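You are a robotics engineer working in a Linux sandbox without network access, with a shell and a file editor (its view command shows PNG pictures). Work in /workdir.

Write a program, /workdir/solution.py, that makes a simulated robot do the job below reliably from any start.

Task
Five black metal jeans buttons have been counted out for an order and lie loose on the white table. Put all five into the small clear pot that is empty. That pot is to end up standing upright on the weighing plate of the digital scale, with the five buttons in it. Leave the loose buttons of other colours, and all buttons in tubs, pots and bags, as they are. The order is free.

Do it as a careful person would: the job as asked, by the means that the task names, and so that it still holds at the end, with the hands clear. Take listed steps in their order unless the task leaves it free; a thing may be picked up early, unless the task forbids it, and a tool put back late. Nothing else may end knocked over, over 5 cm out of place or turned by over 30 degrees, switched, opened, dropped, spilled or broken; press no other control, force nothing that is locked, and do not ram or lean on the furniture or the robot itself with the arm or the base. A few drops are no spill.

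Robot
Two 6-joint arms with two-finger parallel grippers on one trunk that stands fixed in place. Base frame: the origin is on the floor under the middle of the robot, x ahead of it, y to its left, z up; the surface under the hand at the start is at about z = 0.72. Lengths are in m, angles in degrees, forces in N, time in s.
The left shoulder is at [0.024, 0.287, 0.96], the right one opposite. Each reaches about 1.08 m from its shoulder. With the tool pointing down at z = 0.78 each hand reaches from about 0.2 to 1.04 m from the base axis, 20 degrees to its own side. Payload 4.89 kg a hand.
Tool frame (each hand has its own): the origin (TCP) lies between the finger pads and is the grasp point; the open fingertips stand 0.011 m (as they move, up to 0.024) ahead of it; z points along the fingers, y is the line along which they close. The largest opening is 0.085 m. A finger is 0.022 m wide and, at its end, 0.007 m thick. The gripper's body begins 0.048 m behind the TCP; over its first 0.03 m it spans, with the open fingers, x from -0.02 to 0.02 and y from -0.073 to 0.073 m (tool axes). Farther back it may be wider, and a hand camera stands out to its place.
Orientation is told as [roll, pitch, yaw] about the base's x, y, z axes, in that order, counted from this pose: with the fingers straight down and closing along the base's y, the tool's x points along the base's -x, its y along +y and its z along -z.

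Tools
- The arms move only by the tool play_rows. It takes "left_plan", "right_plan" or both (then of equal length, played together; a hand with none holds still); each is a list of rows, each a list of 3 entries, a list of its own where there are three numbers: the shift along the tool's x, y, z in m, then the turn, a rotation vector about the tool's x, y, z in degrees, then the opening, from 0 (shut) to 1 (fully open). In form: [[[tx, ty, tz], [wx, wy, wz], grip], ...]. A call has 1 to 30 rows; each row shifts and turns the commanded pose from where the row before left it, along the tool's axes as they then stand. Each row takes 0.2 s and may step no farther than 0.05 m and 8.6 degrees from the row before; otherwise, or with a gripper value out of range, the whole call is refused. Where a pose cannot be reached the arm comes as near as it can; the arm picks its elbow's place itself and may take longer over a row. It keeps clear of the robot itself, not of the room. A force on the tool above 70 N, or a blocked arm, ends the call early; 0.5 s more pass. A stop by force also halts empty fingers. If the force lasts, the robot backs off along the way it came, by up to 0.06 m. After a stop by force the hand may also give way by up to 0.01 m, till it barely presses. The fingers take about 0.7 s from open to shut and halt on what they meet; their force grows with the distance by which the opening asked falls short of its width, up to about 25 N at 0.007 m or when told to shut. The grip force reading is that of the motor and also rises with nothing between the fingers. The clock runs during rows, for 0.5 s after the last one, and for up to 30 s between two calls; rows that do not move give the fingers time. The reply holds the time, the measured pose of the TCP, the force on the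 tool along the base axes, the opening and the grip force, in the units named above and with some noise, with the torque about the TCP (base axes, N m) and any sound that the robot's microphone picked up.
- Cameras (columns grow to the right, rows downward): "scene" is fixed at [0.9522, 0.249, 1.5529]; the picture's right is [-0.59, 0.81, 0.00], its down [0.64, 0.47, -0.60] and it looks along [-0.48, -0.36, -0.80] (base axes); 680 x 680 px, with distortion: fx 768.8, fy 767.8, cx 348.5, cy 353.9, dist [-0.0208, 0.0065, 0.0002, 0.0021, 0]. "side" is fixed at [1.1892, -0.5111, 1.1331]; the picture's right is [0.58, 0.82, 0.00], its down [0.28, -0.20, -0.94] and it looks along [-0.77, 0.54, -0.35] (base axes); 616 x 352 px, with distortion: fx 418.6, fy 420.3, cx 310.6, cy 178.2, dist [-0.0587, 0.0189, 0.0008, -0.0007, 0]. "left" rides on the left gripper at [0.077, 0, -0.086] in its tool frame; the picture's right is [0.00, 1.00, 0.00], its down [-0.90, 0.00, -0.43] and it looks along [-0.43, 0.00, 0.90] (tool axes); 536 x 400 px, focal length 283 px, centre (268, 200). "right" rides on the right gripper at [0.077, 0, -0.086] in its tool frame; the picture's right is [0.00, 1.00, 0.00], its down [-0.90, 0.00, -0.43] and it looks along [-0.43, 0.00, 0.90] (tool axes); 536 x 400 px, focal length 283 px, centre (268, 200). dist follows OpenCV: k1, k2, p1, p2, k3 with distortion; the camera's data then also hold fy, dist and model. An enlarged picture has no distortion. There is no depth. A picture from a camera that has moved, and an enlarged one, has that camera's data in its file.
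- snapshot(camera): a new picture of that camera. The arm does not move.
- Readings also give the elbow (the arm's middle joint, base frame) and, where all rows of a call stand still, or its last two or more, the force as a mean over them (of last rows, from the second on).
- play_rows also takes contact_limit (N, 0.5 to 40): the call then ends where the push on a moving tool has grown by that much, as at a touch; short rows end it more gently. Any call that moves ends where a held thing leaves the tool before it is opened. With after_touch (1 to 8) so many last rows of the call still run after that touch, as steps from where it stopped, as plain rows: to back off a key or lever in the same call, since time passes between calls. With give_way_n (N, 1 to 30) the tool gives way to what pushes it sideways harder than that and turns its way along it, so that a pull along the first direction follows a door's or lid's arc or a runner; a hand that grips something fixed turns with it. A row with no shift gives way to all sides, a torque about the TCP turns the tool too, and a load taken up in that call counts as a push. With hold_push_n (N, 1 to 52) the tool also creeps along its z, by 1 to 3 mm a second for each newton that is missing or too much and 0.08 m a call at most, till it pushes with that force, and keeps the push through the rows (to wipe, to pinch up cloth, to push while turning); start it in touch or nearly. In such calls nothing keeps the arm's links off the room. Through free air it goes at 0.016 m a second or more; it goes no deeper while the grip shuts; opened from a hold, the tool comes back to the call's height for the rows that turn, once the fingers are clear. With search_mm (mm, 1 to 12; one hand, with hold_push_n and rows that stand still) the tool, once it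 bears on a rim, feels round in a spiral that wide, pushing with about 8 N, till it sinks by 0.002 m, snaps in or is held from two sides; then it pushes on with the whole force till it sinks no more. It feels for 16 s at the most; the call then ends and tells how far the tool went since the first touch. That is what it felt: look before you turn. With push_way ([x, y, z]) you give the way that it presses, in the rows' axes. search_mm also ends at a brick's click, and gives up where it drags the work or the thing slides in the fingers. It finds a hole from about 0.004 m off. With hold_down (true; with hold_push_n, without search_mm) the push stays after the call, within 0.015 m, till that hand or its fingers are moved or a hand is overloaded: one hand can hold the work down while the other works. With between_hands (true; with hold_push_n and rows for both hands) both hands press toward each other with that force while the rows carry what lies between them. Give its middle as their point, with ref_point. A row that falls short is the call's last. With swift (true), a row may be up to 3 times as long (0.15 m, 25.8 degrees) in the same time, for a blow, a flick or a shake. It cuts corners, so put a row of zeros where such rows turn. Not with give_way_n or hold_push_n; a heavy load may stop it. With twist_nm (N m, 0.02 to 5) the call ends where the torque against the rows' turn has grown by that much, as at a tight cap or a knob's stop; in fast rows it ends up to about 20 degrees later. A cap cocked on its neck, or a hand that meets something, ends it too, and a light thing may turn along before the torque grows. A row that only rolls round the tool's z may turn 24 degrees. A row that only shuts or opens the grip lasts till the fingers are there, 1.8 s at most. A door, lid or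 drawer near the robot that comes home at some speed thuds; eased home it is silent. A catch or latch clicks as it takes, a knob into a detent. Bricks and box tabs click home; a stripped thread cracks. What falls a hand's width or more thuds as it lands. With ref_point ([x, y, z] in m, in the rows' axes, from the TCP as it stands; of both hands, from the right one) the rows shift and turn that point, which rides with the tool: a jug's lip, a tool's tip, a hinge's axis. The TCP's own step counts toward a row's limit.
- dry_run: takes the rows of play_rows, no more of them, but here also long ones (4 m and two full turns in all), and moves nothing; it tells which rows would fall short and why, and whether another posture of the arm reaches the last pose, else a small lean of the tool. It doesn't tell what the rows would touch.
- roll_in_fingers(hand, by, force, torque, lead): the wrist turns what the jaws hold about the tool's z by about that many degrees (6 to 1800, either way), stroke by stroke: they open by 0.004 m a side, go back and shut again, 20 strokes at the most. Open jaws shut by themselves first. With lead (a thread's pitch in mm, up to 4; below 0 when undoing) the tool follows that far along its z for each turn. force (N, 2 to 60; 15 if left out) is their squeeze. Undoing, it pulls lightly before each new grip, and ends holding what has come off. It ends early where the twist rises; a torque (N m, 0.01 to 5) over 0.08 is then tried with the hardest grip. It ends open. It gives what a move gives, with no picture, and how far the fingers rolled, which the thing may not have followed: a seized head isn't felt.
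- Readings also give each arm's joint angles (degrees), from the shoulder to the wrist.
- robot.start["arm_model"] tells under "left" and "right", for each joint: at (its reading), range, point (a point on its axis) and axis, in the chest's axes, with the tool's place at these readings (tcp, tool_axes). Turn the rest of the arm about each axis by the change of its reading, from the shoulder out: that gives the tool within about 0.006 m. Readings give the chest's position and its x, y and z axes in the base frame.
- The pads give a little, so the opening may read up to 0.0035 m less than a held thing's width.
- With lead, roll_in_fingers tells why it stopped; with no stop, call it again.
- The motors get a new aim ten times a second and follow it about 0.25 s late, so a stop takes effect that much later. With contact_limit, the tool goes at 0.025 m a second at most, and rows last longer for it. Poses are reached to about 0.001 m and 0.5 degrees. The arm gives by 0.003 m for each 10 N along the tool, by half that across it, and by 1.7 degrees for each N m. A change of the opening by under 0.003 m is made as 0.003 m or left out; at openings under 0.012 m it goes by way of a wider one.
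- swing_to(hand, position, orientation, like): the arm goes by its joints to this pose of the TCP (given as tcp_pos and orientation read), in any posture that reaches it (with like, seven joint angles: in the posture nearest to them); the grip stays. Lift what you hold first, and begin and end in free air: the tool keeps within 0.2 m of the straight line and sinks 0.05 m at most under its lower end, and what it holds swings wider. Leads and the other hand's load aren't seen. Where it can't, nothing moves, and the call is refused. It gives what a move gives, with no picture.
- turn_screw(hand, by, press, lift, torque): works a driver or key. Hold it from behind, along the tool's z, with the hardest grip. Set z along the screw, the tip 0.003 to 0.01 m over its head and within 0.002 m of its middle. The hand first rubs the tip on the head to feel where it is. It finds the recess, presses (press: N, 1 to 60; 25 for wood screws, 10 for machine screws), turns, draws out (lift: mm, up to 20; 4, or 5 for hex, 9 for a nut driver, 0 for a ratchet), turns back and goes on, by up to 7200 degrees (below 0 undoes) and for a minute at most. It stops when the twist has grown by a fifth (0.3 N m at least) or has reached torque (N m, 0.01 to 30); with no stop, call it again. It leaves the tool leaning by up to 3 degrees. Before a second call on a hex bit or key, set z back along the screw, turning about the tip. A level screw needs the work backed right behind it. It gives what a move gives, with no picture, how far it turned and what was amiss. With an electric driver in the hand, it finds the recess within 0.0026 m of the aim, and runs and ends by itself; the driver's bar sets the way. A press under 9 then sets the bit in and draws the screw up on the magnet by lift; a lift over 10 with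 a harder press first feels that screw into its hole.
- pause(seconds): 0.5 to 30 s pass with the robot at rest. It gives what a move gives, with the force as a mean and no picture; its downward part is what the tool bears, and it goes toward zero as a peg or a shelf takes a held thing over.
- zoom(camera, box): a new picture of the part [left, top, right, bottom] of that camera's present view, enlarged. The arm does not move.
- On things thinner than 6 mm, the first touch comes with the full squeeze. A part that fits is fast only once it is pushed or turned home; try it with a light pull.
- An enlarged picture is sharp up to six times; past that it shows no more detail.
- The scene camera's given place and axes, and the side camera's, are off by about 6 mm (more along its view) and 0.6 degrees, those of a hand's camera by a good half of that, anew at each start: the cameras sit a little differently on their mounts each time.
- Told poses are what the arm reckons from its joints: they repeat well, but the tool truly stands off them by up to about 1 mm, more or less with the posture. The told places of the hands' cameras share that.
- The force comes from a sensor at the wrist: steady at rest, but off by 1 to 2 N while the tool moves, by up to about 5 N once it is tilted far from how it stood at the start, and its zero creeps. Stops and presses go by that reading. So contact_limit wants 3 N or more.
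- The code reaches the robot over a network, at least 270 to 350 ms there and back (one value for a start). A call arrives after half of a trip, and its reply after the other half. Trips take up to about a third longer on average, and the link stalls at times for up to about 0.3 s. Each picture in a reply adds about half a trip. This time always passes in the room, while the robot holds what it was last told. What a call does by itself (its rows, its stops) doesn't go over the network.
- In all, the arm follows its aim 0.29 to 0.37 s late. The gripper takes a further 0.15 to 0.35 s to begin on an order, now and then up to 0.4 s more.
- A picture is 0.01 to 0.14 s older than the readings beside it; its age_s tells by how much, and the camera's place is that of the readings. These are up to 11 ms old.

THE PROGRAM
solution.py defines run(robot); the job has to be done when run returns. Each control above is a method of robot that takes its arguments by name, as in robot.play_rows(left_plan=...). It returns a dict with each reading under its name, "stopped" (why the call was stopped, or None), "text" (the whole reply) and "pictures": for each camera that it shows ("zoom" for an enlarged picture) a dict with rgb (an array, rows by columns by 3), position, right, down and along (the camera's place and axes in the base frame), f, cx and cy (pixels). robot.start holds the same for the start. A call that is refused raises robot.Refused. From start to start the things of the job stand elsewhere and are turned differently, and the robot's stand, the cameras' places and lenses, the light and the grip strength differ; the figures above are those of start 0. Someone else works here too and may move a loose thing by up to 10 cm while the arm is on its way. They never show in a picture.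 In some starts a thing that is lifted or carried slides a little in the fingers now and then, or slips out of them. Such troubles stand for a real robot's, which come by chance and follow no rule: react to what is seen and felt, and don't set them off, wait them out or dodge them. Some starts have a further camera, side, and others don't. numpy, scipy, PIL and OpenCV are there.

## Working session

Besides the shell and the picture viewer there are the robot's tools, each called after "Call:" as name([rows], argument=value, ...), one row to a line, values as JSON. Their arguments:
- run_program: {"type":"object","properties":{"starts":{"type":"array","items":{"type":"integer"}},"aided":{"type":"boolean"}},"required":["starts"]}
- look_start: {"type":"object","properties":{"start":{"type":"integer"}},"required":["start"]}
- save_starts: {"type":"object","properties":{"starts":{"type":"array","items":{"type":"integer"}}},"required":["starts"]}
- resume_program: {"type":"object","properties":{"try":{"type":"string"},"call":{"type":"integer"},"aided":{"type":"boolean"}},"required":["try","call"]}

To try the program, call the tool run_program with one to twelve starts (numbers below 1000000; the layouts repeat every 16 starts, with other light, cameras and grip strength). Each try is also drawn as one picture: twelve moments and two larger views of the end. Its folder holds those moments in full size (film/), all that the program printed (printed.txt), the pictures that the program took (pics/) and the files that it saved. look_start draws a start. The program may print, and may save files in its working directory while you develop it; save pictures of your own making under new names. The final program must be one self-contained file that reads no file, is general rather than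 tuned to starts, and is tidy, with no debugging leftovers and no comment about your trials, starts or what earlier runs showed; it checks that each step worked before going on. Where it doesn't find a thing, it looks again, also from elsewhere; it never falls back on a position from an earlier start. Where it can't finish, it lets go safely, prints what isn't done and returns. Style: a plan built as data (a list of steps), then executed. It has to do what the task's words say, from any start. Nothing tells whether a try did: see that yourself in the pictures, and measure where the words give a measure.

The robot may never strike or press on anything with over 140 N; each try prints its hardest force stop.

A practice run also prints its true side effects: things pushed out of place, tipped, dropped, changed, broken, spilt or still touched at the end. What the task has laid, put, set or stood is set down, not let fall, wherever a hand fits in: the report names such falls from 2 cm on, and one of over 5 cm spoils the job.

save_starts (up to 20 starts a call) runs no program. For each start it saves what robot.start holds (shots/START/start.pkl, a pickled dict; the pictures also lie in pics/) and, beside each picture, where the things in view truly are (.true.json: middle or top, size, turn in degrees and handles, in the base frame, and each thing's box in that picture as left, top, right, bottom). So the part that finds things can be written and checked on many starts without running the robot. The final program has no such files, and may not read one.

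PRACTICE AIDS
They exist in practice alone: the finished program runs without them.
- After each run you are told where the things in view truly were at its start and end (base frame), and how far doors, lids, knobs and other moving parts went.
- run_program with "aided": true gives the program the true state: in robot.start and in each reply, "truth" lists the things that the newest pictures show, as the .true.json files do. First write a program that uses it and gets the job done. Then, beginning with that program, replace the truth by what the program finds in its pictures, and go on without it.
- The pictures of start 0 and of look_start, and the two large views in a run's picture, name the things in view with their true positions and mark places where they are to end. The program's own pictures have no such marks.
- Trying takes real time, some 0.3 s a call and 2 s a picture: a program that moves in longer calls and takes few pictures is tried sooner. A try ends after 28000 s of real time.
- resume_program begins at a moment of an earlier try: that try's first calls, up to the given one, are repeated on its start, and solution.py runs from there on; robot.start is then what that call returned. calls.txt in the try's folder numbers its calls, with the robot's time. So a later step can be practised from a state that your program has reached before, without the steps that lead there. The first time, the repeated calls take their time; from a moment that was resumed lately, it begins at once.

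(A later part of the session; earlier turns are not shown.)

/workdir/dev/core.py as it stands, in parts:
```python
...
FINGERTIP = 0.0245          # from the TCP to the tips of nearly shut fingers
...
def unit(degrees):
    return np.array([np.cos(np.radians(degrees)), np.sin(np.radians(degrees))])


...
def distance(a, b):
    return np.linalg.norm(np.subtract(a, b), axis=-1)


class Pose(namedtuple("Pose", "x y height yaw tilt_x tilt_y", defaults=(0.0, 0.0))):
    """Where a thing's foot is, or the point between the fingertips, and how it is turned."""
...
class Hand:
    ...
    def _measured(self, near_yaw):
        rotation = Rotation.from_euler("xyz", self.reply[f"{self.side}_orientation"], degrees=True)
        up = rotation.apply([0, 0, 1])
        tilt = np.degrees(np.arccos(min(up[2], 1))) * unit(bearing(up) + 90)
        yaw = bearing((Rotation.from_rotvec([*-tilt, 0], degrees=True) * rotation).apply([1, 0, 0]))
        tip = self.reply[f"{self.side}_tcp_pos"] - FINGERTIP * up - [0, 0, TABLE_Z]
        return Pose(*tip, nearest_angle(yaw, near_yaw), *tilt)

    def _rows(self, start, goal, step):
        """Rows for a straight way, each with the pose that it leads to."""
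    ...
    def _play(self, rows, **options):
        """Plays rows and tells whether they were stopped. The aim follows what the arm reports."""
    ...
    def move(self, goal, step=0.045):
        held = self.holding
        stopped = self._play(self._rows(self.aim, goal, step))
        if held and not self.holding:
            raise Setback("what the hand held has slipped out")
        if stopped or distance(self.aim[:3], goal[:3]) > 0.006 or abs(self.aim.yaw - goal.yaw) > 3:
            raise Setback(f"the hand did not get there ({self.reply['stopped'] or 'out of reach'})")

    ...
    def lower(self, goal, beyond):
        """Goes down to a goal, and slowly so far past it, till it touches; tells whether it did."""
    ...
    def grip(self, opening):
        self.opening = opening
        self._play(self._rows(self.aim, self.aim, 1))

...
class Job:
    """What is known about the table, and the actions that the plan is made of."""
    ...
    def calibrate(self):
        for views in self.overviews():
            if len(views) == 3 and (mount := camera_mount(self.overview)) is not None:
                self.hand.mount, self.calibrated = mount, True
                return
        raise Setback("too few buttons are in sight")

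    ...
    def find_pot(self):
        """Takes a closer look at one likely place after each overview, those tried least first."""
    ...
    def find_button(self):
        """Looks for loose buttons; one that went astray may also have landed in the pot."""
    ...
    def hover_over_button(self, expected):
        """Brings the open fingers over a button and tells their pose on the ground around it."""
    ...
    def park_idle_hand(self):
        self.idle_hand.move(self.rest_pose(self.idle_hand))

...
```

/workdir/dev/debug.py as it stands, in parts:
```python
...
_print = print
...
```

Call:
run_program(starts=[2,3,4,5,6,7,8,9])

```text
start 2: the program ran to its end; ended at 189 s after 108 calls; force stops 0; side effects: none; picture: runs/008_start2/film.png
truly, at the start (base frame, m): 17 mm jeans button middle [0.552, -0.064, 0.724], turned 61.0 degrees; weighing pot middle [0.64, -0.11, 0.742], turned 102.0 degrees; 17 mm jeans button middle [0.574, 0.061, 0.724], turned 85.0 degrees; 17 mm jeans button middle [0.572, -0.013, 0.724], turned -150.0 degrees; 17 mm jeans button middle [0.505, -0.069, 0.724], turned 15.0 degrees; 17 mm jeans button middle [0.63, -0.029, 0.724], turned -116.0 degrees; digital scale pan top [0.847, 0.002, 0.738], turned 86.0 degrees; 17 mm jeans button middle [0.73, -0.369, 0.73], turned 29.0 degrees; 14 mm shank button middle [0.725, -0.387, 0.73], turned -75.0 degrees; folded cloth middle [0.588, -0.338, 0.722], its own corners [[0.712, -0.456, 0.721], [0.712, -0.213, 0.721], [0.646, -0.212, 0.722], [0.637, -0.464, 0.721]], 61% lying open; big button tub middle [0.786, -0.38, 0.764], turned 89.0 degrees; 17 mm bronze jeans button middle [0.737, -0.411, 0.739], turned -36.0 degrees; 14 mm shank button middle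 [0.736, -0.356, 0.727], turned -129.0 degrees; 20 mm copper jeans button middle [0.742, -0.387, 0.733], turned -21.0 degrees; 14 mm shank button middle [0.738, -0.373, 0.726], turned 162.0 degrees; 17 mm jeans button middle [0.757, -0.395, 0.737], turned -38.0 degrees
truly, at the end (base frame, m): 17 mm jeans button middle [0.827, 0.014, 0.745], turned 58.0 degrees; weighing pot middle [0.847, 0.003, 0.76], turned 86.0 degrees; 17 mm jeans button middle [0.846, -0.008, 0.745], turned 55.0 degrees; 17 mm jeans button middle [0.871, -0.01, 0.745], turned 176.0 degrees; 17 mm jeans button middle [0.872, 0.013, 0.745], turned -2.0 degrees; 17 mm jeans button middle [0.826, -0.008, 0.745], turned 150.0 degrees; digital scale pan top [0.847, 0.002, 0.738], turned 86.0 degrees; folded cloth middle [0.588, -0.338, 0.722], its own corners [[0.712, -0.456, 0.721], [0.712, -0.213, 0.721], [0.646, -0.212, 0.722], [0.637, -0.464, 0.721]], 61% lying open; big tub lid middle [0.538, 0.24, 0.725], turned 90.0 degrees; packing slip middle [0.67, 0.345, 0.72], its own corners [[0.707, 0.293, 0.72], [0.707, 0.397, 0.72], [0.633, 0.397, 0.72], [0.633, 0.293, 0.72]], 100% lying open; 14 mm shank button middle [0.727, -0.451, 0.743], turned -45.0 degrees; 17 mm jeans button middle [0.729, -0.441, 0.737], turned 156.0 degrees; marker cap middle [0.665, 0.26, 0.73], turned 80.0 degrees; 17 mm bronze jeans button middle [0.737, -0.411, 0.739], turned -36.0 degrees; 14 mm shank button middle [0.736, -0.425, 0.738], turned -57.0 degrees; 14 mm shank button middle [0.725, -0.387, 0.73], turned -75.0 degrees
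truly, parts that move: digital scale tare button slides from 0 (shut) to 2 (open) mm: -0 at the start, -0 to -0 on the way, -0 at the end
[43] put button 1 into the pot: the pot is not where it was seen
[189] The job is done.

start 3: the program ran to its end; ended at 200 s after 117 calls; force stops 1, the hardest at 70 N; side effects: none; picture: runs/008_start3/film.png
truly, at the start (base frame, m): 17 mm jeans button middle [0.531, -0.139, 0.724], turned 24.0 degrees; weighing pot middle [0.657, -0.051, 0.742], turned 106.0 degrees; 17 mm jeans button middle [0.589, 0.14, 0.724], turned -29.0 degrees; 17 mm jeans button middle [0.52, 0.032, 0.724], turned -141.0 degrees; 17 mm jeans button middle [0.552, 0.093, 0.724], turned -32.0 degrees; 17 mm jeans button middle [0.47, -0.049, 0.724], turned -24.0 degrees; digital scale pan top [0.847, 0.052, 0.738], turned 86.0 degrees; 14 mm shank button middle [0.727, -0.401, 0.743], turned -45.0 degrees; 17 mm bronze jeans button middle [0.737, -0.361, 0.739], turned -36.0 degrees; 17 mm jeans button middle [0.741, -0.387, 0.742], turned 170.0 degrees; 14 mm shank button middle [0.736, -0.375, 0.738], turned -57.0 degrees; 14 mm shank button middle [0.749, -0.369, 0.741], turned -63.0 degrees; 17 mm jeans button middle [0.729, -0.391, 0.737], turned 156.0 degrees; 14 mm shank button middle [0.743, -0.419, 0.744], turned -85.0 degrees; big button tub middle [0.786, -0.33, 0.764], turned 89.0 degrees; 14 mm shank button middle [0.758, -0.374, 0.739], turned 73.0 degrees
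truly, at the end (base frame, m): 17 mm jeans button middle [0.825, 0.043, 0.745], turned -65.0 degrees; weighing pot middle [0.848, 0.052, 0.76], turned 86.0 degrees; 17 mm jeans button middle [0.843, 0.041, 0.746], turned 46.0 degrees; 17 mm jeans button middle [0.826, 0.065, 0.745], turned -161.0 degrees; 17 mm jeans button middle [0.87, 0.04, 0.745], turned -67.0 degrees; 17 mm jeans button middle [0.872, 0.062, 0.745], turned -72.0 degrees; digital scale pan top [0.847, 0.052, 0.738], turned 86.0 degrees; big tub lid middle [0.538, 0.29, 0.725], turned 90.0 degrees; folded cloth middle [0.588, -0.288, 0.722], its own corners [[0.712, -0.406, 0.721], [0.712, -0.163, 0.721], [0.646, -0.162, 0.722], [0.637, -0.414, 0.721]], 61% lying open; packing slip middle [0.67, 0.395, 0.72], its own corners [[0.707, 0.343, 0.72], [0.707, 0.447, 0.72], [0.633, 0.447, 0.72], [0.633, 0.343, 0.72]], 100% lying open; marker cap middle [0.665, 0.31, 0.73], turned 80.0 degrees; 14 mm shank button middle [0.727, -0.401, 0.743], turned -45.0 degrees; folded cloth middle [0.588, -0.61, 0.721], its own corners [[0.49, -0.791, 0.721], [0.5, -0.438, 0.721], [0.505, -0.444, 0.722], [0.495, -0.787, 0.722]], 54% lying open; pot lid middle [0.305, 0.27, 0.725], turned 90.0 degrees; 17 mm jeans button middle [0.729, -0.391, 0.737], turned 156.0 degrees; 17 mm jeans button middle [0.732, -0.412, 0.737], turned -53.0 degrees
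truly, parts that move: digital scale tare button slides from 0 (shut) to 2 (open) mm: -0 at the start, -0 to -0 on the way, -0 at the end
[111] pick up button 4: the fingers did not get hold of the button
[161] put button 5 into the pot: what the hand held has slipped out
[200] The job is done.

start 4: the program ran to its end; ended at 185 s after 103 calls; force stops 0; side effects: none; picture: runs/008_start4/film.png
truly, at the start (base frame, m): 17 mm jeans button middle [0.523, -0.026, 0.724], turned 34.0 degrees; weighing pot middle [0.604, -0.138, 0.742], turned 19.0 degrees; 17 mm jeans button middle [0.64, -0.003, 0.724], turned -169.0 degrees; 17 mm jeans button middle [0.557, 0.015, 0.724], turned 64.0 degrees; 17 mm jeans button middle [0.484, -0.097, 0.724], turned -12.0 degrees; 17 mm jeans button middle [0.687, -0.04, 0.724], turned 31.0 degrees; digital scale pan top [0.847, 0.002, 0.738], turned 86.0 degrees; big tub lid middle [0.538, 0.24, 0.725], turned 90.0 degrees; small parcel middle [0.69, 0.12, 0.737], turned 94.0 degrees; big button tub middle [0.786, -0.38, 0.764], turned 89.0 degrees; 17 mm bronze jeans button middle [0.737, -0.411, 0.739], turned -36.0 degrees; 20 mm copper jeans button middle [0.742, -0.387, 0.733], turned -21.0 degrees; marker cap middle [0.665, 0.26, 0.73], turned 80.0 degrees; 14 mm shank button middle [0.725, -0.387, 0.73], turned -75.0 degrees; 14 mm shank button middle [0.736, -0.425, 0.738], turned -57.0 degrees; 14 mm shank button middle [0.749, -0.419, 0.741], turned -63.0 degrees
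truly, at the end (base frame, m): 17 mm jeans button middle [0.869, -0.009, 0.745], turned -6.0 degrees; weighing pot middle [0.846, 0.003, 0.76], turned -4.0 degrees; 17 mm jeans button middle [0.87, 0.012, 0.745], turned 179.0 degrees; 17 mm jeans button middle [0.842, -0.009, 0.745], turned 56.0 degrees; 17 mm jeans button middle [0.826, 0.016, 0.745], turned -35.0 degrees; 17 mm jeans button middle [0.823, -0.006, 0.745], turned -2.0 degrees; digital scale pan top [0.847, 0.002, 0.738], turned 86.0 degrees; folded cloth middle [0.588, -0.338, 0.722], its own corners [[0.712, -0.456, 0.721], [0.712, -0.213, 0.721], [0.646, -0.212, 0.722], [0.637, -0.464, 0.721]], 61% lying open; big tub lid middle [0.538, 0.24, 0.725], turned 90.0 degrees; packing slip middle [0.67, 0.345, 0.72], its own corners [[0.707, 0.293, 0.72], [0.707, 0.397, 0.72], [0.633, 0.397, 0.72], [0.633, 0.293, 0.72]], 100% lying open; 14 mm shank button middle [0.727, -0.451, 0.743], turned -45.0 degrees; marker cap middle [0.665, 0.26, 0.73], turned 80.0 degrees; 17 mm jeans button middle [0.729, -0.441, 0.737], turned 156.0 degrees; 17 mm bronze jeans button middle [0.737, -0.411, 0.739], turned -36.0 degrees; 14 mm shank button middle [0.736, -0.425, 0.738], turned -57.0 degrees; 14 mm shank button middle [0.725, -0.387, 0.73], turned -75.0 degrees
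truly, parts that move: digital scale tare button slides from 0 (shut) to 2 (open) mm: -0 at the start, -0 to -0 on the way, -0 at the end
[185] The job is done.

start 5: the program ran to its end; ended at 186 s after 103 calls; force stops 0; side effects: none; picture: runs/008_start5/film.png
truly, at the start (base frame, m): 17 mm jeans button middle [0.656, -0.154, 0.724], turned 143.0 degrees; weighing pot middle [0.495, -0.186, 0.742], turned -90.0 degrees; 17 mm jeans button middle [0.472, 0.007, 0.724], turned 66.0 degrees; 17 mm jeans button middle [0.607, -0.048, 0.724], turned -18.0 degrees; 17 mm jeans button middle [0.416, -0.164, 0.724], turned 64.0 degrees; 17 mm jeans button middle [0.538, 0.029, 0.724], turned 177.0 degrees; digital scale pan top [0.797, -0.048, 0.738], turned 86.0 degrees; small parcel middle [0.64, 0.07, 0.737], turned 94.0 degrees; big tub lid middle [0.488, 0.19, 0.725], turned 90.0 degrees; folded cloth middle [0.538, -0.388, 0.722], its own corners [[0.662, -0.506, 0.721], [0.662, -0.263, 0.721], [0.596, -0.262, 0.722], [0.587, -0.514, 0.721]], 61% lying open; marker cap middle [0.615, 0.21, 0.73], turned 80.0 degrees; marker pen middle [0.664, 0.203, 0.729], turned 80.0 degrees; 17 mm jeans button middle [0.68, -0.419, 0.73], turned 29.0 degrees; 14 mm shank button middle [0.686, -0.406, 0.727], turned -129.0 degrees; 14 mm shank button middle [0.675, -0.437, 0.73], turned -75.0 degrees; 20 mm copper jeans button middle [0.692, -0.437, 0.733], turned -21.0 degrees
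truly, at the end (base frame, m): 17 mm jeans button middle [0.779, -0.034, 0.745], turned 138.0 degrees; weighing pot middle [0.799, -0.047, 0.76], turned -94.0 degrees; 17 mm jeans button middle [0.823, -0.038, 0.745], turned 58.0 degrees; 17 mm jeans button middle [0.821, -0.06, 0.745], turned -4.0 degrees; 17 mm jeans button middle [0.777, -0.057, 0.745], turned 58.0 degrees; 17 mm jeans button middle [0.797, -0.058, 0.745], turned 173.0 degrees; digital scale pan top [0.797, -0.048, 0.738], turned 86.0 degrees; folded cloth middle [0.538, -0.388, 0.722], its own corners [[0.662, -0.506, 0.721], [0.662, -0.263, 0.721], [0.596, -0.262, 0.722], [0.587, -0.514, 0.721]], 61% lying open; 14 mm shank button middle [0.677, -0.501, 0.743], turned -45.0 degrees; 14 mm shank button middle [0.675, -0.437, 0.73], turned -75.0 degrees; 17 mm bronze jeans button middle [0.687, -0.461, 0.739], turned -36.0 degrees; packing slip middle [0.62, 0.295, 0.72], its own corners [[0.657, 0.243, 0.72], [0.657, 0.347, 0.72], [0.583, 0.347, 0.72], [0.583, 0.243, 0.72]], 100% lying open; 14 mm shank button middle [0.686, -0.475, 0.738], turned -57.0 degrees; 14 mm shank button middle [0.674, -0.501, 0.737], turned -104.0 degrees; 17 mm jeans button middle [0.679, -0.491, 0.737], turned 156.0 degrees; 17 mm jeans button middle [0.68, -0.419, 0.73], turned 29.0 degrees
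truly, parts that move: digital scale tare button slides from 0 (shut) to 2 (open) mm: -0 at the start, -0 to -0 on the way, -0 at the end
[186] The job is done.

start 6: the program ran to its end; ended at 216 s after 121 calls; force stops 0; side effects: none; picture: runs/008_start6/film.png
truly, at the start (base frame, m): 17 mm jeans button middle [0.471, -0.031, 0.724], turned 138.0 degrees; weighing pot middle [0.653, -0.128, 0.742], turned 144.0 degrees; 17 mm jeans button middle [0.717, 0.021, 0.724], turned 167.0 degrees; 17 mm jeans button middle [0.502, -0.154, 0.724], turned 20.0 degrees; 17 mm jeans button middle [0.506, -0.19, 0.724], turned -118.0 degrees; 17 mm jeans button middle [0.646, -0.01, 0.724], turned -7.0 degrees; digital scale pan top [0.847, 0.001, 0.738], turned 86.0 degrees; 17 mm bronze jeans button middle [0.736, -0.412, 0.739], turned -36.0 degrees; 14 mm shank button middle [0.727, -0.451, 0.743], turned -45.0 degrees; 14 mm shank button middle [0.735, -0.425, 0.738], turned -57.0 degrees; big button tub middle [0.786, -0.381, 0.764], turned 88.0 degrees; 14 mm shank button middle [0.748, -0.42, 0.741], turned -63.0 degrees; 17 mm jeans button middle [0.741, -0.437, 0.742], turned 170.0 degrees; 17 mm jeans button middle [0.729, -0.441, 0.737], turned 156.0 degrees; 14 mm shank button middle [0.74, -0.399, 0.735], turned 100.0 degrees; 20 mm copper jeans button middle [0.742, -0.387, 0.733], turned -21.0 degrees
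truly, at the end (base frame, m): 17 mm jeans button middle [0.847, 0.014, 0.745], turned 79.0 degrees; weighing pot middle [0.847, 0.002, 0.76], turned 86.0 degrees; 17 mm jeans button middle [0.871, 0.014, 0.745], turned 145.0 degrees; 17 mm jeans button middle [0.827, 0.016, 0.745], turned -62.0 degrees; 17 mm jeans button middle [0.869, -0.007, 0.745], turned 144.0 degrees; 17 mm jeans button middle [0.826, -0.006, 0.745], turned -64.0 degrees; digital scale pan top [0.847, 0.001, 0.738], turned 86.0 degrees; folded cloth middle [0.587, -0.338, 0.722], its own corners [[0.712, -0.456, 0.721], [0.712, -0.213, 0.721], [0.646, -0.212, 0.722], [0.636, -0.464, 0.721]], 61% lying open; big tub lid middle [0.538, 0.24, 0.725], turned 90.0 degrees; packing slip middle [0.67, 0.345, 0.72], its own corners [[0.707, 0.293, 0.72], [0.707, 0.397, 0.72], [0.633, 0.397, 0.72], [0.633, 0.293, 0.72]], 100% lying open; 14 mm shank button middle [0.727, -0.451, 0.743], turned -45.0 degrees; 17 mm jeans button middle [0.729, -0.441, 0.737], turned 156.0 degrees; marker cap middle [0.665, 0.26, 0.73], turned 80.0 degrees; 17 mm bronze jeans button middle [0.736, -0.412, 0.739], turned -36.0 degrees; 14 mm shank button middle [0.735, -0.425, 0.738], turned -57.0 degrees; 14 mm shank button middle [0.725, -0.387, 0.73], turned -76.0 degrees
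truly, parts that move: digital scale tare button slides from 0 (shut) to 2 (open) mm: -0 at the start, -0 to -0 on the way, -0 at the end
[77] pick up button 3: the pot has moved near the button
[119] pick up button 4: the pot has moved near the button
[216] The job is done.

start 7: the program ran to its end; ended at 190 s after 103 calls; force stops 0; side effects: none; picture: runs/008_start7/film.png
truly, at the start (base frame, m): 17 mm jeans button middle [0.514, 0.076, 0.724], turned -138.0 degrees; weighing pot middle [0.653, -0.088, 0.742], turned -87.0 degrees; 17 mm jeans button middle [0.531, 0.119, 0.724], turned 63.0 degrees; 17 mm jeans button middle [0.564, -0.131, 0.724], turned 5.0 degrees; 17 mm jeans button middle [0.742, -0.086, 0.724], turned 28.0 degrees; 17 mm jeans button middle [0.621, 0.075, 0.724], turned -112.0 degrees; digital scale pan top [0.897, 0.051, 0.738], turned 86.0 degrees; big tub lid middle [0.588, 0.29, 0.725], turned 90.0 degrees; marker cap middle [0.715, 0.31, 0.73], turned 80.0 degrees; folded cloth middle [0.637, -0.288, 0.722], its own corners [[0.762, -0.406, 0.721], [0.762, -0.163, 0.721], [0.696, -0.162, 0.722], [0.686, -0.414, 0.721]], 61% lying open; small parcel middle [0.74, 0.17, 0.737], turned 94.0 degrees; marker pen middle [0.764, 0.303, 0.729], turned 80.0 degrees; packing slip middle [0.72, 0.395, 0.72], its own corners [[0.757, 0.343, 0.72], [0.757, 0.447, 0.72], [0.683, 0.447, 0.72], [0.683, 0.343, 0.72]], 100% lying open; 20 mm bronze jeans button middle [0.837, 0.236, 0.727], turned -98.0 degrees; pot lid middle [0.355, 0.27, 0.725], turned 90.0 degrees; 20 mm bronze jeans button middle [0.837, 0.214, 0.727], turned -150.0 degrees
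truly, at the end (base frame, m): 17 mm jeans button middle [0.92, 0.062, 0.745], turned -125.0 degrees; weighing pot middle [0.897, 0.053, 0.76], turned -93.0 degrees; 17 mm jeans button middle [0.895, 0.041, 0.745], turned 57.0 degrees; 17 mm jeans button middle [0.875, 0.065, 0.745], turned 77.0 degrees; 17 mm jeans button middle [0.876, 0.043, 0.745], turned 21.0 degrees; 17 mm jeans button middle [0.92, 0.041, 0.745], turned -125.0 degrees; digital scale pan top [0.897, 0.051, 0.738], turned 86.0 degrees; big tub lid middle [0.588, 0.29, 0.725], turned 90.0 degrees; pot lid middle [0.355, 0.27, 0.725], turned 90.0 degrees; folded cloth middle [0.637, -0.288, 0.722], its own corners [[0.762, -0.406, 0.721], [0.762, -0.163, 0.721], [0.696, -0.162, 0.722], [0.686, -0.414, 0.721]], 61% lying open; packing slip middle [0.72, 0.395, 0.72], its own corners [[0.757, 0.343, 0.72], [0.757, 0.447, 0.72], [0.683, 0.447, 0.72], [0.683, 0.343, 0.72]], 100% lying open; marker cap middle [0.715, 0.31, 0.73], turned 80.0 degrees; folded cloth middle [0.638, -0.61, 0.721], its own corners [[0.539, -0.791, 0.721], [0.549, -0.438, 0.721], [0.554, -0.444, 0.722], [0.545, -0.788, 0.722]], 54% lying open; 17 mm jeans button middle [0.779, -0.391, 0.737], turned 156.0 degrees; 17 mm jeans button middle [0.781, -0.413, 0.737], turned -53.0 degrees; 14 mm shank button middle [0.785, -0.375, 0.738], turned -57.0 degrees
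truly, parts that move: digital scale tare button slides from 0 (shut) to 2 (open) mm: -0 at the start, -0 to -0 on the way, -0 at the end
[190] The job is done.

start 8: the program ran to its end; ended at 211 s after 117 calls; force stops 0; side effects: none; picture: runs/008_start8/film.png
truly, at the start (base frame, m): 17 mm jeans button middle [0.595, 0.044, 0.724], turned 38.0 degrees; weighing pot middle [0.473, -0.007, 0.742], turned 97.0 degrees; 17 mm jeans button middle [0.477, -0.094, 0.724], turned -147.0 degrees; 17 mm jeans button middle [0.549, 0.13, 0.724], turned 11.0 degrees; 17 mm jeans button middle [0.663, 0.089, 0.724], turned -147.0 degrees; 17 mm jeans button middle [0.554, 0.021, 0.724], turned -172.0 degrees; digital scale pan top [0.797, 0.051, 0.738], turned 86.0 degrees; small parcel middle [0.64, 0.17, 0.737], turned 94.0 degrees; marker cap middle [0.615, 0.31, 0.73], turned 80.0 degrees; marker pen middle [0.664, 0.303, 0.729], turned 80.0 degrees; sorting pot middle [0.755, 0.225, 0.742], turned 84.0 degrees; folded cloth middle [0.537, -0.288, 0.722], its own corners [[0.662, -0.406, 0.721], [0.662, -0.163, 0.721], [0.596, -0.162, 0.722], [0.586, -0.414, 0.721]], 61% lying open; 20 mm bronze jeans button middle [0.737, 0.236, 0.727], turned -98.0 degrees; 20 mm bronze jeans button middle [0.737, 0.214, 0.727], turned -150.0 degrees; 20 mm bronze jeans button middle [0.755, 0.225, 0.727], turned 104.0 degrees; 20 mm bronze jeans button middle [0.773, 0.236, 0.727], turned 12.0 degrees
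truly, at the end (base frame, m): 17 mm jeans button middle [0.82, 0.036, 0.745], turned 27.0 degrees; weighing pot middle [0.799, 0.049, 0.76], turned 86.0 degrees; 17 mm jeans button middle [0.777, 0.062, 0.745], turned -63.0 degrees; 17 mm jeans button middle [0.822, 0.059, 0.745], turned -2.0 degrees; 17 mm jeans button middle [0.796, 0.038, 0.745], turned 176.0 degrees; 17 mm jeans button middle [0.777, 0.04, 0.745], turned 175.0 degrees; digital scale pan top [0.797, 0.051, 0.738], turned 86.0 degrees; big tub lid middle [0.488, 0.29, 0.725], turned 90.0 degrees; folded cloth middle [0.537, -0.288, 0.722], its own corners [[0.662, -0.406, 0.721], [0.662, -0.163, 0.721], [0.596, -0.162, 0.722], [0.586, -0.414, 0.721]], 61% lying open; packing slip middle [0.62, 0.395, 0.72], its own corners [[0.657, 0.343, 0.72], [0.657, 0.447, 0.72], [0.583, 0.447, 0.72], [0.583, 0.343, 0.72]], 100% lying open; marker cap middle [0.615, 0.31, 0.73], turned 80.0 degrees; 14 mm shank button middle [0.677, -0.401, 0.743], turned -45.0 degrees; 17 mm jeans button middle [0.679, -0.391, 0.737], turned 156.0 degrees; 14 mm shank button middle [0.693, -0.419, 0.744], turned -85.0 degrees; 17 mm jeans button middle [0.681, -0.413, 0.737], turned -53.0 degrees; 14 mm shank button middle [0.689, -0.419, 0.739], turned 3.0 degrees
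truly, parts that move: digital scale tare button slides from 0 (shut) to 2 (open) mm: -0 at the start, -0 to -0 on the way, -0 at the end
[144] put button 5 into the pot: what the hand held has slipped out
[211] The job is done.

start 9: the program ran to its end; ended at 192 s after 103 calls; force stops 0; side effects: none; picture: runs/008_start9/film.png
truly, at the start (base frame, m): 17 mm jeans button middle [0.757, 0.022, 0.724], turned -123.0 degrees; weighing pot middle [0.637, -0.123, 0.742], turned 172.0 degrees; 17 mm jeans button middle [0.596, 0.029, 0.724], turned 13.0 degrees; 17 mm jeans button middle [0.718, -0.106, 0.724], turned -173.0 degrees; 17 mm jeans button middle [0.602, 0.106, 0.724], turned 92.0 degrees; 17 mm jeans button middle [0.715, 0.032, 0.724], turned 41.0 degrees; digital scale pan top [0.897, 0.002, 0.738], turned 86.0 degrees; folded cloth middle [0.638, -0.338, 0.722], its own corners [[0.762, -0.456, 0.721], [0.762, -0.213, 0.721], [0.696, -0.212, 0.722], [0.687, -0.464, 0.721]], 61% lying open; 17 mm jeans button middle [0.78, -0.369, 0.73], turned 29.0 degrees; 14 mm shank button middle [0.786, -0.356, 0.727], turned -129.0 degrees; 14 mm shank button middle [0.775, -0.387, 0.73], turned -75.0 degrees; 20 mm copper jeans button middle [0.792, -0.387, 0.733], turned -21.0 degrees; 17 mm bronze jeans button middle [0.787, -0.411, 0.739], turned -36.0 degrees; 14 mm shank button middle [0.79, -0.399, 0.735], turned 100.0 degrees; 14 mm shank button middle [0.788, -0.373, 0.726], turned 162.0 degrees; 14 mm shank button middle [0.785, -0.386, 0.728], turned 173.0 degrees
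truly, at the end (base frame, m): 17 mm jeans button middle [0.922, 0.011, 0.745], turned -35.0 degrees; weighing pot middle [0.899, 0.002, 0.76], turned 176.0 degrees; 17 mm jeans button middle [0.879, 0.015, 0.745], turned 15.0 degrees; 17 mm jeans button middle [0.877, -0.009, 0.745], turned 178.0 degrees; 17 mm jeans button middle [0.896, -0.011, 0.745], turned 176.0 degrees; 17 mm jeans button middle [0.919, -0.011, 0.745], turned 114.0 degrees; digital scale pan top [0.897, 0.002, 0.738], turned 86.0 degrees; folded cloth middle [0.638, -0.338, 0.722], its own corners [[0.762, -0.456, 0.721], [0.762, -0.213, 0.721], [0.696, -0.212, 0.722], [0.687, -0.464, 0.721]], 61% lying open; big tub lid middle [0.588, 0.24, 0.725], turned 90.0 degrees; pot lid middle [0.355, 0.22, 0.725], turned 90.0 degrees; packing slip middle [0.72, 0.345, 0.72], its own corners [[0.757, 0.293, 0.72], [0.757, 0.397, 0.72], [0.683, 0.397, 0.72], [0.683, 0.293, 0.72]], 100% lying open; marker cap middle [0.715, 0.26, 0.73], turned 80.0 degrees; 14 mm shank button middle [0.777, -0.451, 0.743], turned -45.0 degrees; 17 mm jeans button middle [0.779, -0.441, 0.737], turned 156.0 degrees; 14 mm shank button middle [0.775, -0.387, 0.73], turned -75.0 degrees; 17 mm bronze jeans button middle [0.787, -0.411, 0.739], turned -36.0 degrees
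truly, parts that move: digital scale tare button slides from 0 (shut) to 2 (open) mm: -0 at the start, -0 to -0 on the way, -0 at the end
[192] The job is done.
```

```bash
cd /workdir; show(){ awk -v a=$2 -v b=$3 '{t=substr($0,2,6)+0; if(t>=a&&t<=b)print}' runs/$1/debug.txt | grep -v "pot_contents" | cut -c1-330; }; show 008_start3 100 135; echo; show 008_start6 73 78; show 008_start6 115 120
```

```text
[ 100.2]   play r 4  to P(0.5268 -0.0325 0.1200 16.1 0.0 0.0) got P(0.5261 -0.0331 0.1207 16.3 0.0 -0.1) w 0.0241/0.0240 F [0.1, 0.4, 0.2] 
[ 100.2] picture 17
[ 100.2] buttons_in [ V17 ]  -> [[0.4682, -0.049]]
[ 100.2] best_grip [ V17 [0.4682, -0.049]]  -> [16.2094 0]
[ 102.1]   play r 2  to P(0.4682 -0.0490 0.0570 16.2 0.0 0.0) got P(0.4684 -0.0498 0.0579 16.3 0.0 -0.1) w 0.0241/0.0240 F [0.1, 0.1, 0.5] 
[ 102.1] picture 18
[ 102.1] search_outline [[V18] POT  0.0000 1]  -> [[0.2241 P(0.5109 -0.1831 0.0000 0.9 0.0 0.0)]]
[ 102.1] buttons_in [ V18 ]  -> [[0.4687, -0.0486]]
[ 102.1] hover_over_button [ [0.4682, -0.0495]]  -> P(0.4685 -0.0488 0.0000 16.2 0.0 0.0)
[ 107.0]   play r 16 {'contact_limit': 4.0} to P(0.4685 -0.0488 -0.0040 16.2 0.0 0.0) got P(0.4683 -0.0494 -0.0008 16.3 0.0 0.0) w 0.0241/0.0240 F [0.2, 0.9, 0.6] stopped in row 16 (right hand): the force on the tool changed by as much as was asked; the commanded pose now lies on the row's line, as far along as the tool got
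[ 107.0] lower [ P(0.4685 -0.0488 0.0000 16.2 0.0 0.0) 0.0040]  -> True
[ 108.2]   play r 1  to P(0.4685 -0.0488 0.0034 16.2 0.0 0.0) got P(0.4686 -0.0492 0.0034 16.3 0.0 0.0) w 0.0241/0.0240 F [-0.1, 0.8, 0.0] 
[ 109.6]   play r 1  to P(0.4685 -0.0490 0.0034 16.2 0.0 0.0) got P(0.4683 -0.0493 0.0040 16.3 0.0 0.0) w 0.0000/0.0000 F [0.3, 0.1, 0.1] stopped in row 1 (right hand): the force on the tool passed its limit at 70 N (the readings are from after the stop); the commanded pose is now the measured one
[ 111.4]   play r 1  to P(0.4684 -0.0491 0.0040 16.3 0.0 0.0) got P(0.4684 -0.0493 0.0039 16.3 0.0 0.0) w 0.0241/0.0240 F [0.2, 0.4, -0.2] 
[ 111.4] ## pick up button 4: the fingers did not get hold of the button
[ 112.9]   play r 3  to P(0.4684 -0.0492 0.0730 16.3 0.0 0.0) got P(0.4685 -0.0497 0.0731 16.3 0.0 -0.1) w 0.0241/0.0240 F [-0.4, 0.3, 0.2] 
[ 115.2]   play r 7  to P(0.5850 -0.0130 0.3300 -25.0 0.0 0.0) got P(0.5846 -0.0132 0.3304 -25.0 0.1 -0.0) w 0.0848/0.0850 F [-0.1, 0.2, 0.4] 
[ 115.2] picture 19
[ 115.2] search_outline [[V19] POT  0 5]  -> [[0.5083 P(0.6572 -0.0526 0.0000 17.4 0.0 0.0)] [0.5054 P(0.8027 0.2258 0.0000 83.3 0.0 0.0)] [0.4849 P(0.9240 0.2155 0.0000 8.6 0.0 0.0)] [0.0369 P(0.5360 -0.1943 0.0000 85.5 0.0 0.0)] [0.0296 P(0.7013 0.1638 0.0000 13.6 0.0 0.0)]]
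[ 115.2] search_outline [[V19] POT  0.0180 5]  -> [[0.5155 P(0.7907 0.2166 0.0180 82.5 0.0 0.0)] [0.4556 P(0.9064 0.2068 0.0180 9.4 0.0 0.0)] [0.4552 P(0.6505 -0.0480 0.0180 14.8 0.0 0.0)] [0.0360 P(0.6927 0.1590 0.0180 13.7 0.0 0.0)] [0.0250 P(0.5354 -0.1856 0.0180 88.1 0.0 0.0)]]
[ 119.3]   play r 6  to P(0.6937 -0.0412 0.1100 17.4 0.0 0.0) got P(0.6938 -0.0415 0.1098 17.4 0.0 -0.1) w 0.0244/0.0240 F [-0.1, 0.5, 0.1] 
[ 119.3] picture 20
[ 119.3] search_outline [[V20] POT  0.0000 2]  -> [[0.5967 P(0.6558 -0.0502 0.0000 16.1 0.0 0.0)] [0.0000 P(0.6496 -0.1867 0.0000 87.5 0.0 0.0)]]
[ 119.3] fit_free [V20] [0.6041 P(0.6558 -0.0501 0.0009 16.0 0.3 -0.1)]
[ 119.3] inspect_pot [ [0.6572, -0.0526] 17.4158 3]  -> P(0.6558 -0.0502 0.0000 16.1 0.0 0.0)
[ 119.3] ## find the pot: done
[ 119.3] buttons_in [ V19 ]  -> [[0.4743, -0.0717] [0.5874, 0.1404]]
[ 119.3] ## find button 4: done
[ 122.2]   play r 4  to P(0.5328 -0.0548 0.1200 16.1 0.0 0.0) got P(0.5323 -0.0548 0.1198 16.0 0.2 -0.2) w 0.0244/0.0240 F [0.5, 0.1, 0.2] 
[ 122.2] picture 21
[ 122.2] buttons_in [ V21 ]  -> [[0.4737, -0.0714]]
[ 122.2] best_grip [ V21 [0.4737, -0.0714]]  -> [16.0337 0]
[ 124.1]   play r 2  to P(0.4737 -0.0714 0.0570 16.0 0.0 0.0) got P(0.4735 -0.0712 0.0573 16.0 -0.1 -0.1) w 0.0244/0.0240 F [-0.1, 0.7, 0.5] 
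[ 124.1] picture 22
[ 124.1] search_outline [[V22] POT  0.0000 1]  -> [[-0.0507 P(0.5115 -0.1894 0.0000 1.6 0.0 0.0)]]
[ 124.1] buttons_in [ V22 ]  -> [[0.4744, -0.071]]
[ 124.1] hover_over_button [ [0.4743, -0.0717]]  -> P(0.4741 -0.0712 0.0000 16.0 0.0 0.0)
[ 128.8]   play r 16 {'contact_limit': 4.0} to P(0.4741 -0.0712 -0.0040 16.0 0.0 0.0) got P(0.4737 -0.0712 -0.0009 16.0 0.0 0.0) w 0.0244/0.0240 F [0.3, 0.4, 0.9] stopped in row 16 (right hand): the force on the tool changed by as much as was asked; the commanded pose now lies on the row's line, as far along as the tool got
[ 128.8] lower [ P(0.4741 -0.0712 0.0000 16.0 0.0 0.0) 0.0040]  -> True
[ 130.0]   play r 1  to P(0.4741 -0.0712 0.0033 16.0 0.0 0.0) got P(0.4738 -0.0713 0.0032 16.0 0.0 0.0) w 0.0244/0.0240 F [0.3, 0.0, 0.3] 
[ 131.7]   play r 1  to P(0.4740 -0.0713 0.0033 16.0 0.0 0.0) got P(0.4738 -0.0713 0.0034 16.0 0.0 0.0) w 0.0056/0.0000 F [0.3, 0.1, 1.3] 
[ 133.2]   play r 3  to P(0.4739 -0.0713 0.0532 16.0 0.0 0.0) got P(0.4739 -0.0712 0.0527 16.0 0.0 0.0) w 0.0056/0.0000 F [0.4, 0.2, -0.2] 
[ 133.2] ## pick up button 4: done
[ 133.2] free_spot [ 16.0560]  -> [0.6739, -0.0336]

[  74.3]   play r 4  to P(0.5410 -0.1403 0.1200 53.7 0.0 0.0) got P(0.5412 -0.1404 0.1202 53.9 0.1 -0.2) w 0.0240/0.0240 F [-0.1, 0.5, 0.3] 
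[  74.3] picture 13
[  74.3] buttons_in [ V13 ]  -> [[0.5053, -0.1893]]
[  74.3] best_grip [ V13 [0.5053, -0.1893]]  -> [93.7954 0]
[  76.8]   play r 5  to P(0.5053 -0.1893 0.0570 93.8 0.0 0.0) got P(0.5058 -0.1891 0.0571 93.7 0.2 0.0) w 0.0240/0.0240 F [0.3, 0.7, -0.2] 
[  76.8] picture 14
[  76.8] search_outline [[V14] POT  0.0000 1]  -> [[0.2906 P(0.5378 -0.2672 0.0000 -0.3 0.0 0.0)]]
[  76.8] hover_over_button [ [0.505, -0.1894]]  RAISED Setback('the pot has moved near the button')
[  76.8] ## pick up button 3: the pot has moved near the button
[ 116.7]   play r 5  to P(0.7523 0.0702 0.1200 53.7 0.0 0.0) got P(0.7520 0.0709 0.1201 53.9 -0.1 0.1) w 0.0240/0.0240 F [-0.8, 0.3, -0.3] 
[ 116.7] picture 21
[ 116.7] buttons_in [ V21 ]  -> [[0.7162, 0.0218]]
[ 116.7] best_grip [ V21 [0.7162, 0.0218]]  -> [18.8064 0]
[ 119.3]   play r 5  to P(0.7162 0.0218 0.0570 18.8 0.0 0.0) got P(0.7169 0.0226 0.0567 18.7 0.2 -0.2) w 0.0240/0.0240 F [-0.2, 0.4, -0.2] 
[ 119.3] picture 22
[ 119.3] search_outline [[V22] POT  0.0000 1]  -> [[0.3004 P(0.7099 0.1184 0.0000 6.4 0.0 0.0)]]
[ 119.3] hover_over_button [ [0.7163, 0.0211]]  RAISED Setback('the pot has moved near the button')
[ 119.3] ## pick up button 4: the pot has moved near the button
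```

```bash
cd /workdir; cat > dev/exp1.py <<'E'

def _run(robot):
    job = Job(robot); h = job.hand
    job.park_idle_hand(); job.calibrate(); job.find_pot(); job.find_button()
    for k in range(2):
        g = job.hover_over_button(job.loose[0])
        h.move(g._replace(height=0.014))
        for op in (0.024, 0.014, 0.0105, 0.0, 0.024):
            h.grip(op)
            h._play(h._rows(h.aim, g._replace(height=-0.004), 0.001), contact_limit=4.0)
            a = h._measured(0).height; f = h.reply["right_contact_force"][2]
            r = robot.pause(seconds=1.0)
            _print("open %.4f/%.4f felt %.4f F %.1f | after pause z %.4f F %.2f" % (op, h.width, a, f, r["right_tcp_pos"][2] - .72 - FINGERTIP, r["right_contact_force"][2]))
            h.move(g._replace(height=0.014))
        if k == 0:
            side = g._replace(x=g.x + 0.024 * unit(g.yaw)[0], y=g.y + 0.024 * unit(g.yaw)[1])
            h.move(side._replace(height=0.014))
            for op in (0.024, 0.014, 0.006, 0.0):
                h.grip(op)
                h._play(h._rows(h.aim, side._replace(height=-0.004), 0.001), contact_limit=4.0)
                a = h._measured(0).height; f = h.reply["right_contact_force"][2]
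                r = robot.pause(seconds=1.0)
                _print("table open %.4f felt %.4f F %.1f | after pause z %.4f F %.2f" % (op, a, f, r["right_tcp_pos"][2] - .72 - FINGERTIP, r["right_contact_force"][2]))
                h.move(side._replace(height=0.014))
E
cat dev/core.py dev/debug.py dev/exp1.py > solution.py
grep -h -A1 "lower \[" runs/00[78]_*/debug.txt >/dev/null; for d in runs/00[78]_*; do echo $d $(grep -A2 "lower \[.* 0.0040\]" $d/debug.txt | grep "/0.0000" | sed 's/.*got P([^ ]* [^ ]* \([^ ]*\) .* w \([0-9.]*\).*F \[[^,]*,[^,]*, \([^]]*\)\].*/\1:\2:\3/'); done
```

```text
runs/007_start0 0.0043:0.0067:-0.3 0.0042:0.0067:-0.4 0.0041:0.0067:-1.1 0.0043:0.0061:0.7 0.0043:0.0061:-0.1
runs/007_start1 0.0037:0.0068:-0.1 0.0039:0.0068:0.0 0.0039:0.0061:0.9 0.0038:0.0061:0.4 0.0038:0.0061:0.6 0.0035:0.0061:0.3
runs/007_start6 0.0035:0.0060:0.4 0.0036:0.0060:0.7 0.0035:0.0067:0.1 0.0038:0.0067:0.2 0.0037:0.0067:0.1
runs/007_start7 0.0040:0.0068:1.0 0.0040:0.0068:-0.1 0.0037:0.0061:0.2 0.0038:0.0068:0.3 0.0039:0.0061:0.5
runs/008_start2 0.0035:0.0068:0.2 0.0037:0.0060:0.4 0.0039:0.0060:0.6 0.0037:0.0060:0.4 0.0035:0.0060:0.5
runs/008_start3 0.0031:0.0059:0.2 0.0036:0.0067:0.4 0.0034:0.0056:1.0 0.0040:0.0000:0.1 0.0034:0.0056:1.3 0.0033:0.0059:0.3
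runs/008_start4 0.0032:0.0063:-0.2 0.0032:0.0069:-0.2 0.0035:0.0059:0.8 0.0036:0.0059:0.4 0.0032:0.0059:-0.2
runs/008_start5 0.0040:0.0060:0.9 0.0041:0.0067:0.4 0.0039:0.0060:0.0 0.0038:0.0060:-0.3 0.0039:0.0060:0.5
runs/008_start6 0.0034:0.0060:-0.2 0.0037:0.0060:0.2 0.0038:0.0067:0.3 0.0035:0.0067:0.2 0.0037:0.0067:-0.2
runs/008_start7 0.0037:0.0068:-0.2 0.0039:0.0068:-0.2 0.0037:0.0061:0.4 0.0039:0.0061:0.9 0.0038:0.0061:-0.1
runs/008_start8 0.0033:0.0057:0.2 0.0038:0.0059:0.9 0.0035:0.0067:-0.1 0.0035:0.0059:0.2 0.0036:0.0059:0.1 0.0042:0.0057:2.0
runs/008_start9 0.0043:0.0059:0.5 0.0047:0.0059:0.4 0.0044:0.0066:-0.8 0.0044:0.0059:0.2
```

Call:
run_program(starts=[3,4], aided=true)

```text
start 3: the program ran to its end; ended at 152 s after 77 calls; force stops 0; side effects: none; picture: runs/009_start3/film.png
truly, at the start (base frame, m): 17 mm jeans button middle [0.531, -0.139, 0.724], turned 24.0 degrees; weighing pot middle [0.657, -0.051, 0.742], turned 106.0 degrees; 17 mm jeans button middle [0.589, 0.14, 0.724], turned -29.0 degrees; 17 mm jeans button middle [0.52, 0.032, 0.724], turned -141.0 degrees; 17 mm jeans button middle [0.552, 0.093, 0.724], turned -32.0 degrees; 17 mm jeans button middle [0.47, -0.049, 0.724], turned -24.0 degrees; digital scale pan top [0.847, 0.052, 0.738], turned 86.0 degrees; 14 mm shank button middle [0.727, -0.401, 0.743], turned -45.0 degrees; 17 mm bronze jeans button middle [0.737, -0.361, 0.739], turned -36.0 degrees; 17 mm jeans button middle [0.741, -0.387, 0.742], turned 170.0 degrees; 14 mm shank button middle [0.736, -0.375, 0.738], turned -57.0 degrees; 14 mm shank button middle [0.749, -0.369, 0.741], turned -63.0 degrees; 17 mm jeans button middle [0.729, -0.391, 0.737], turned 156.0 degrees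; 14 mm shank button middle [0.743, -0.419, 0.744], turned -85.0 degrees; big button tub middle [0.786, -0.33, 0.764], turned 89.0 degrees; 14 mm shank button middle [0.758, -0.374, 0.739], turned 73.0 degrees
truly, at the end (base frame, m): 17 mm jeans button middle [0.531, -0.139, 0.724], turned 24.0 degrees; weighing pot middle [0.657, -0.051, 0.742], turned 106.0 degrees; 17 mm jeans button middle [0.589, 0.14, 0.724], turned -29.0 degrees; 17 mm jeans button middle [0.52, 0.032, 0.724], turned -141.0 degrees; 17 mm jeans button middle [0.552, 0.093, 0.724], turned -32.0 degrees; 17 mm jeans button middle [0.47, -0.049, 0.724], turned -23.0 degrees; digital scale pan top [0.847, 0.052, 0.738], turned 86.0 degrees; 13 mm shank button middle [0.7, 0.04, 0.723], turned 140.0 degrees; folded cloth middle [0.588, -0.288, 0.722], its own corners [[0.712, -0.406, 0.721], [0.712, -0.163, 0.721], [0.646, -0.162, 0.722], [0.637, -0.414, 0.721]], 61% lying open; small parcel middle [0.69, 0.17, 0.737], turned 94.0 degrees; 14 mm shank button middle [0.79, -0.104, 0.723], turned 172.0 degrees; big tub lid middle [0.538, 0.29, 0.725], turned 90.0 degrees; packing slip middle [0.67, 0.395, 0.72], its own corners [[0.707, 0.343, 0.72], [0.707, 0.447, 0.72], [0.633, 0.447, 0.72], [0.633, 0.343, 0.72]], 100% lying open; pot lid middle [0.305, 0.27, 0.725], turned 90.0 degrees; marker cap middle [0.665, 0.31, 0.73], turned 80.0 degrees; 14 mm shank button middle [0.736, -0.306, 0.727], turned -129.0 degrees
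open 0.0240/0.0235 felt -0.0009 F 0.8 | after pause z -0.0009 F 0.20
open 0.0140/0.0137 felt 0.0018 F 1.3 | after pause z 0.0019 F 1.10
open 0.0105/0.0109 felt 0.0023 F 0.8 | after pause z 0.0023 F 0.40
open 0.0000/0.0000 felt 0.0074 F 0.4 | after pause z 0.0074 F 0.40
open 0.0240/0.0241 felt -0.0008 F 0.6 | after pause z -0.0008 F 0.50
table open 0.0240 felt -0.0010 F 0.5 | after pause z -0.0010 F 0.10
table open 0.0140 felt -0.0006 F 0.7 | after pause z -0.0005 F 0.40
table open 0.0060 felt -0.0006 F 0.4 | after pause z -0.0006 F -0.10
table open 0.0000 felt -0.0010 F 0.9 | after pause z -0.0010 F 0.40
open 0.0240/0.0241 felt -0.0007 F 0.3 | after pause z -0.0007 F 0.40
open 0.0140/0.0143 felt 0.0015 F 1.2 | after pause z 0.0015 F 1.10
open 0.0105/0.0109 felt 0.0023 F 0.8 | after pause z 0.0023 F 0.30
open 0.0000/0.0000 felt 0.0074 F 0.8 | after pause z 0.0074 F 0.30
open 0.0240/0.0241 felt -0.0008 F 0.7 | after pause z -0.0007 F 0.50

start 4: the program ran to its end; ended at 157 s after 77 calls; force stops 0; side effects: none; picture: runs/009_start4/film.png
truly, at the start (base frame, m): 17 mm jeans button middle [0.523, -0.026, 0.724], turned 34.0 degrees; weighing pot middle [0.604, -0.138, 0.742], turned 19.0 degrees; 17 mm jeans button middle [0.64, -0.003, 0.724], turned -169.0 degrees; 17 mm jeans button middle [0.557, 0.015, 0.724], turned 64.0 degrees; 17 mm jeans button middle [0.484, -0.097, 0.724], turned -12.0 degrees; 17 mm jeans button middle [0.687, -0.04, 0.724], turned 31.0 degrees; digital scale pan top [0.847, 0.002, 0.738], turned 86.0 degrees; big tub lid middle [0.538, 0.24, 0.725], turned 90.0 degrees; small parcel middle [0.69, 0.12, 0.737], turned 94.0 degrees; big button tub middle [0.786, -0.38, 0.764], turned 89.0 degrees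; 17 mm bronze jeans button middle [0.737, -0.411, 0.739], turned -36.0 degrees; 20 mm copper jeans button middle [0.742, -0.387, 0.733], turned -21.0 degrees; marker cap middle [0.665, 0.26, 0.73], turned 80.0 degrees; 14 mm shank button middle [0.725, -0.387, 0.73], turned -75.0 degrees; 14 mm shank button middle [0.736, -0.425, 0.738], turned -57.0 degrees; 14 mm shank button middle [0.749, -0.419, 0.741], turned -63.0 degrees
truly, at the end (base frame, m): 17 mm jeans button middle [0.523, -0.026, 0.724], turned 35.0 degrees; weighing pot middle [0.604, -0.138, 0.742], turned 19.0 degrees; 17 mm jeans button middle [0.64, -0.003, 0.724], turned -169.0 degrees; 17 mm jeans button middle [0.557, 0.015, 0.724], turned 64.0 degrees; 17 mm jeans button middle [0.484, -0.097, 0.724], turned -19.0 degrees; 17 mm jeans button middle [0.687, -0.04, 0.724], turned 31.0 degrees; digital scale pan top [0.847, 0.002, 0.738], turned 86.0 degrees; 13 mm shank button middle [0.7, -0.01, 0.723], turned 140.0 degrees; small parcel middle [0.69, 0.12, 0.737], turned 94.0 degrees; big tub lid middle [0.538, 0.24, 0.725], turned 90.0 degrees; 14 mm shank button middle [0.79, -0.154, 0.723], turned 172.0 degrees; marker cap middle [0.665, 0.26, 0.73], turned 80.0 degrees; folded cloth middle [0.588, -0.338, 0.722], its own corners [[0.712, -0.456, 0.721], [0.712, -0.213, 0.721], [0.646, -0.212, 0.722], [0.637, -0.464, 0.721]], 61% lying open; 20 mm bronze jeans button middle [0.787, 0.164, 0.727], turned -150.0 degrees; pot lid middle [0.305, 0.22, 0.725], turned 90.0 degrees; 20 mm bronze jeans button middle [0.787, 0.186, 0.727], turned -98.0 degrees
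open 0.0240/0.0241 felt -0.0008 F 0.9 | after pause z -0.0007 F 0.40
open 0.0140/0.0165 felt -0.0002 F 0.7 | after pause z -0.0002 F 0.60
open 0.0105/0.0165 felt -0.0002 F 0.6 | after pause z -0.0002 F 0.50
open 0.0000/0.0165 felt -0.0002 F 0.7 | after pause z -0.0002 F 0.10
open 0.0240/0.0241 felt -0.0006 F 0.5 | after pause z -0.0006 F 0.50
table open 0.0240 felt -0.0007 F 1.4 | after pause z -0.0006 F 0.70
table open 0.0140 felt -0.0005 F 1.2 | after pause z -0.0005 F 0.80
table open 0.0060 felt -0.0006 F 0.5 | after pause z -0.0006 F 0.00
table open 0.0000 felt -0.0010 F 1.2 | after pause z -0.0010 F 0.80
open 0.0240/0.0241 felt -0.0008 F 1.1 | after pause z -0.0008 F 0.50
open 0.0140/0.0139 felt 0.0017 F 1.0 | after pause z 0.0018 F 0.60
open 0.0105/0.0112 felt 0.0021 F 0.8 | after pause z 0.0022 F 0.30
open 0.0000/0.0000 felt 0.0074 F 0.7 | after pause z 0.0074 F 0.70
open 0.0240/0.0241 felt -0.0008 F 0.4 | after pause z -0.0008 F 0.30
```

```bash
cd /workdir; sed -n 52,62p runs/008_start3/calls.txt | cut -c1-200; cat > dev/exp2.py <<'E'

def _run(robot):
    job = Job(robot); h = job.hand; rng = np.random.default_rng(1)
    job.park_idle_hand(); job.calibrate(); job.find_pot(); job.find_button()
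    g = job.hover_over_button(job.loose[0])
    h.lower(g, 0.004); table = h.aim.height
    h.move(g._replace(height=0.012))
    xy = g.xy
    out = {}
    for k in range(10):
        for height, ask in ((0.0042, 0), (0.0042, 0.003), (0.005, 0), (0.005, 0.003)):
            T = [np.array(t["centre"]) for t in h.reply["truth"] if t["name"] == "17 mm jeans button"]
            xy = min(T, key=lambda c: distance(c[:2], xy))[:2]
            off = rng.uniform(-0.0015, 0.0015, 2)
            p = Pose(*(xy + off), table + height, g.yaw + rng.uniform(-8, 8))
            h.opening = 0.024
            h.move(p, 0.006)
            h.grip(ask); w = h.width; f = h.reply["right_contact_force"][2]; st = h.reply["stopped"]; gf = h.reply["right_grasp_force"]
            out.setdefault((height, ask), []).append("%.1f/%.1f/%.0f%s" % (w * 1000, f, gf, " STOP " + st[60:80] if st else ""))
            if k < 2:
                h._play(h._rows(h.aim, p._replace(height=0.012), 0.01))
                robot.zoom(camera="right", box=[218, 190, 318, 265])
                _print(height, ask, w, h.width)
                h.lower(p, 0.002)
            h.grip(0.024)
            h._play(h._rows(h.aim, p._replace(height=0.012), 0.01))
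    for k, v in out.items(): _print(k, *v)
E
cat dev/core.py dev/debug.py dev/exp2.py > solution.py
```

```text
52 92.7 s play_rows
53 94.3 s play_rows
54 95.9 s play_rows
55 97.6 s play_rows
56 97.9 s snapshot
57 100.2 s play_rows
58 100.5 s snapshot
59 102.1 s play_rows
60 102.4 s snapshot
61 107.0 s play_rows
62 108.2 s play_rows
```

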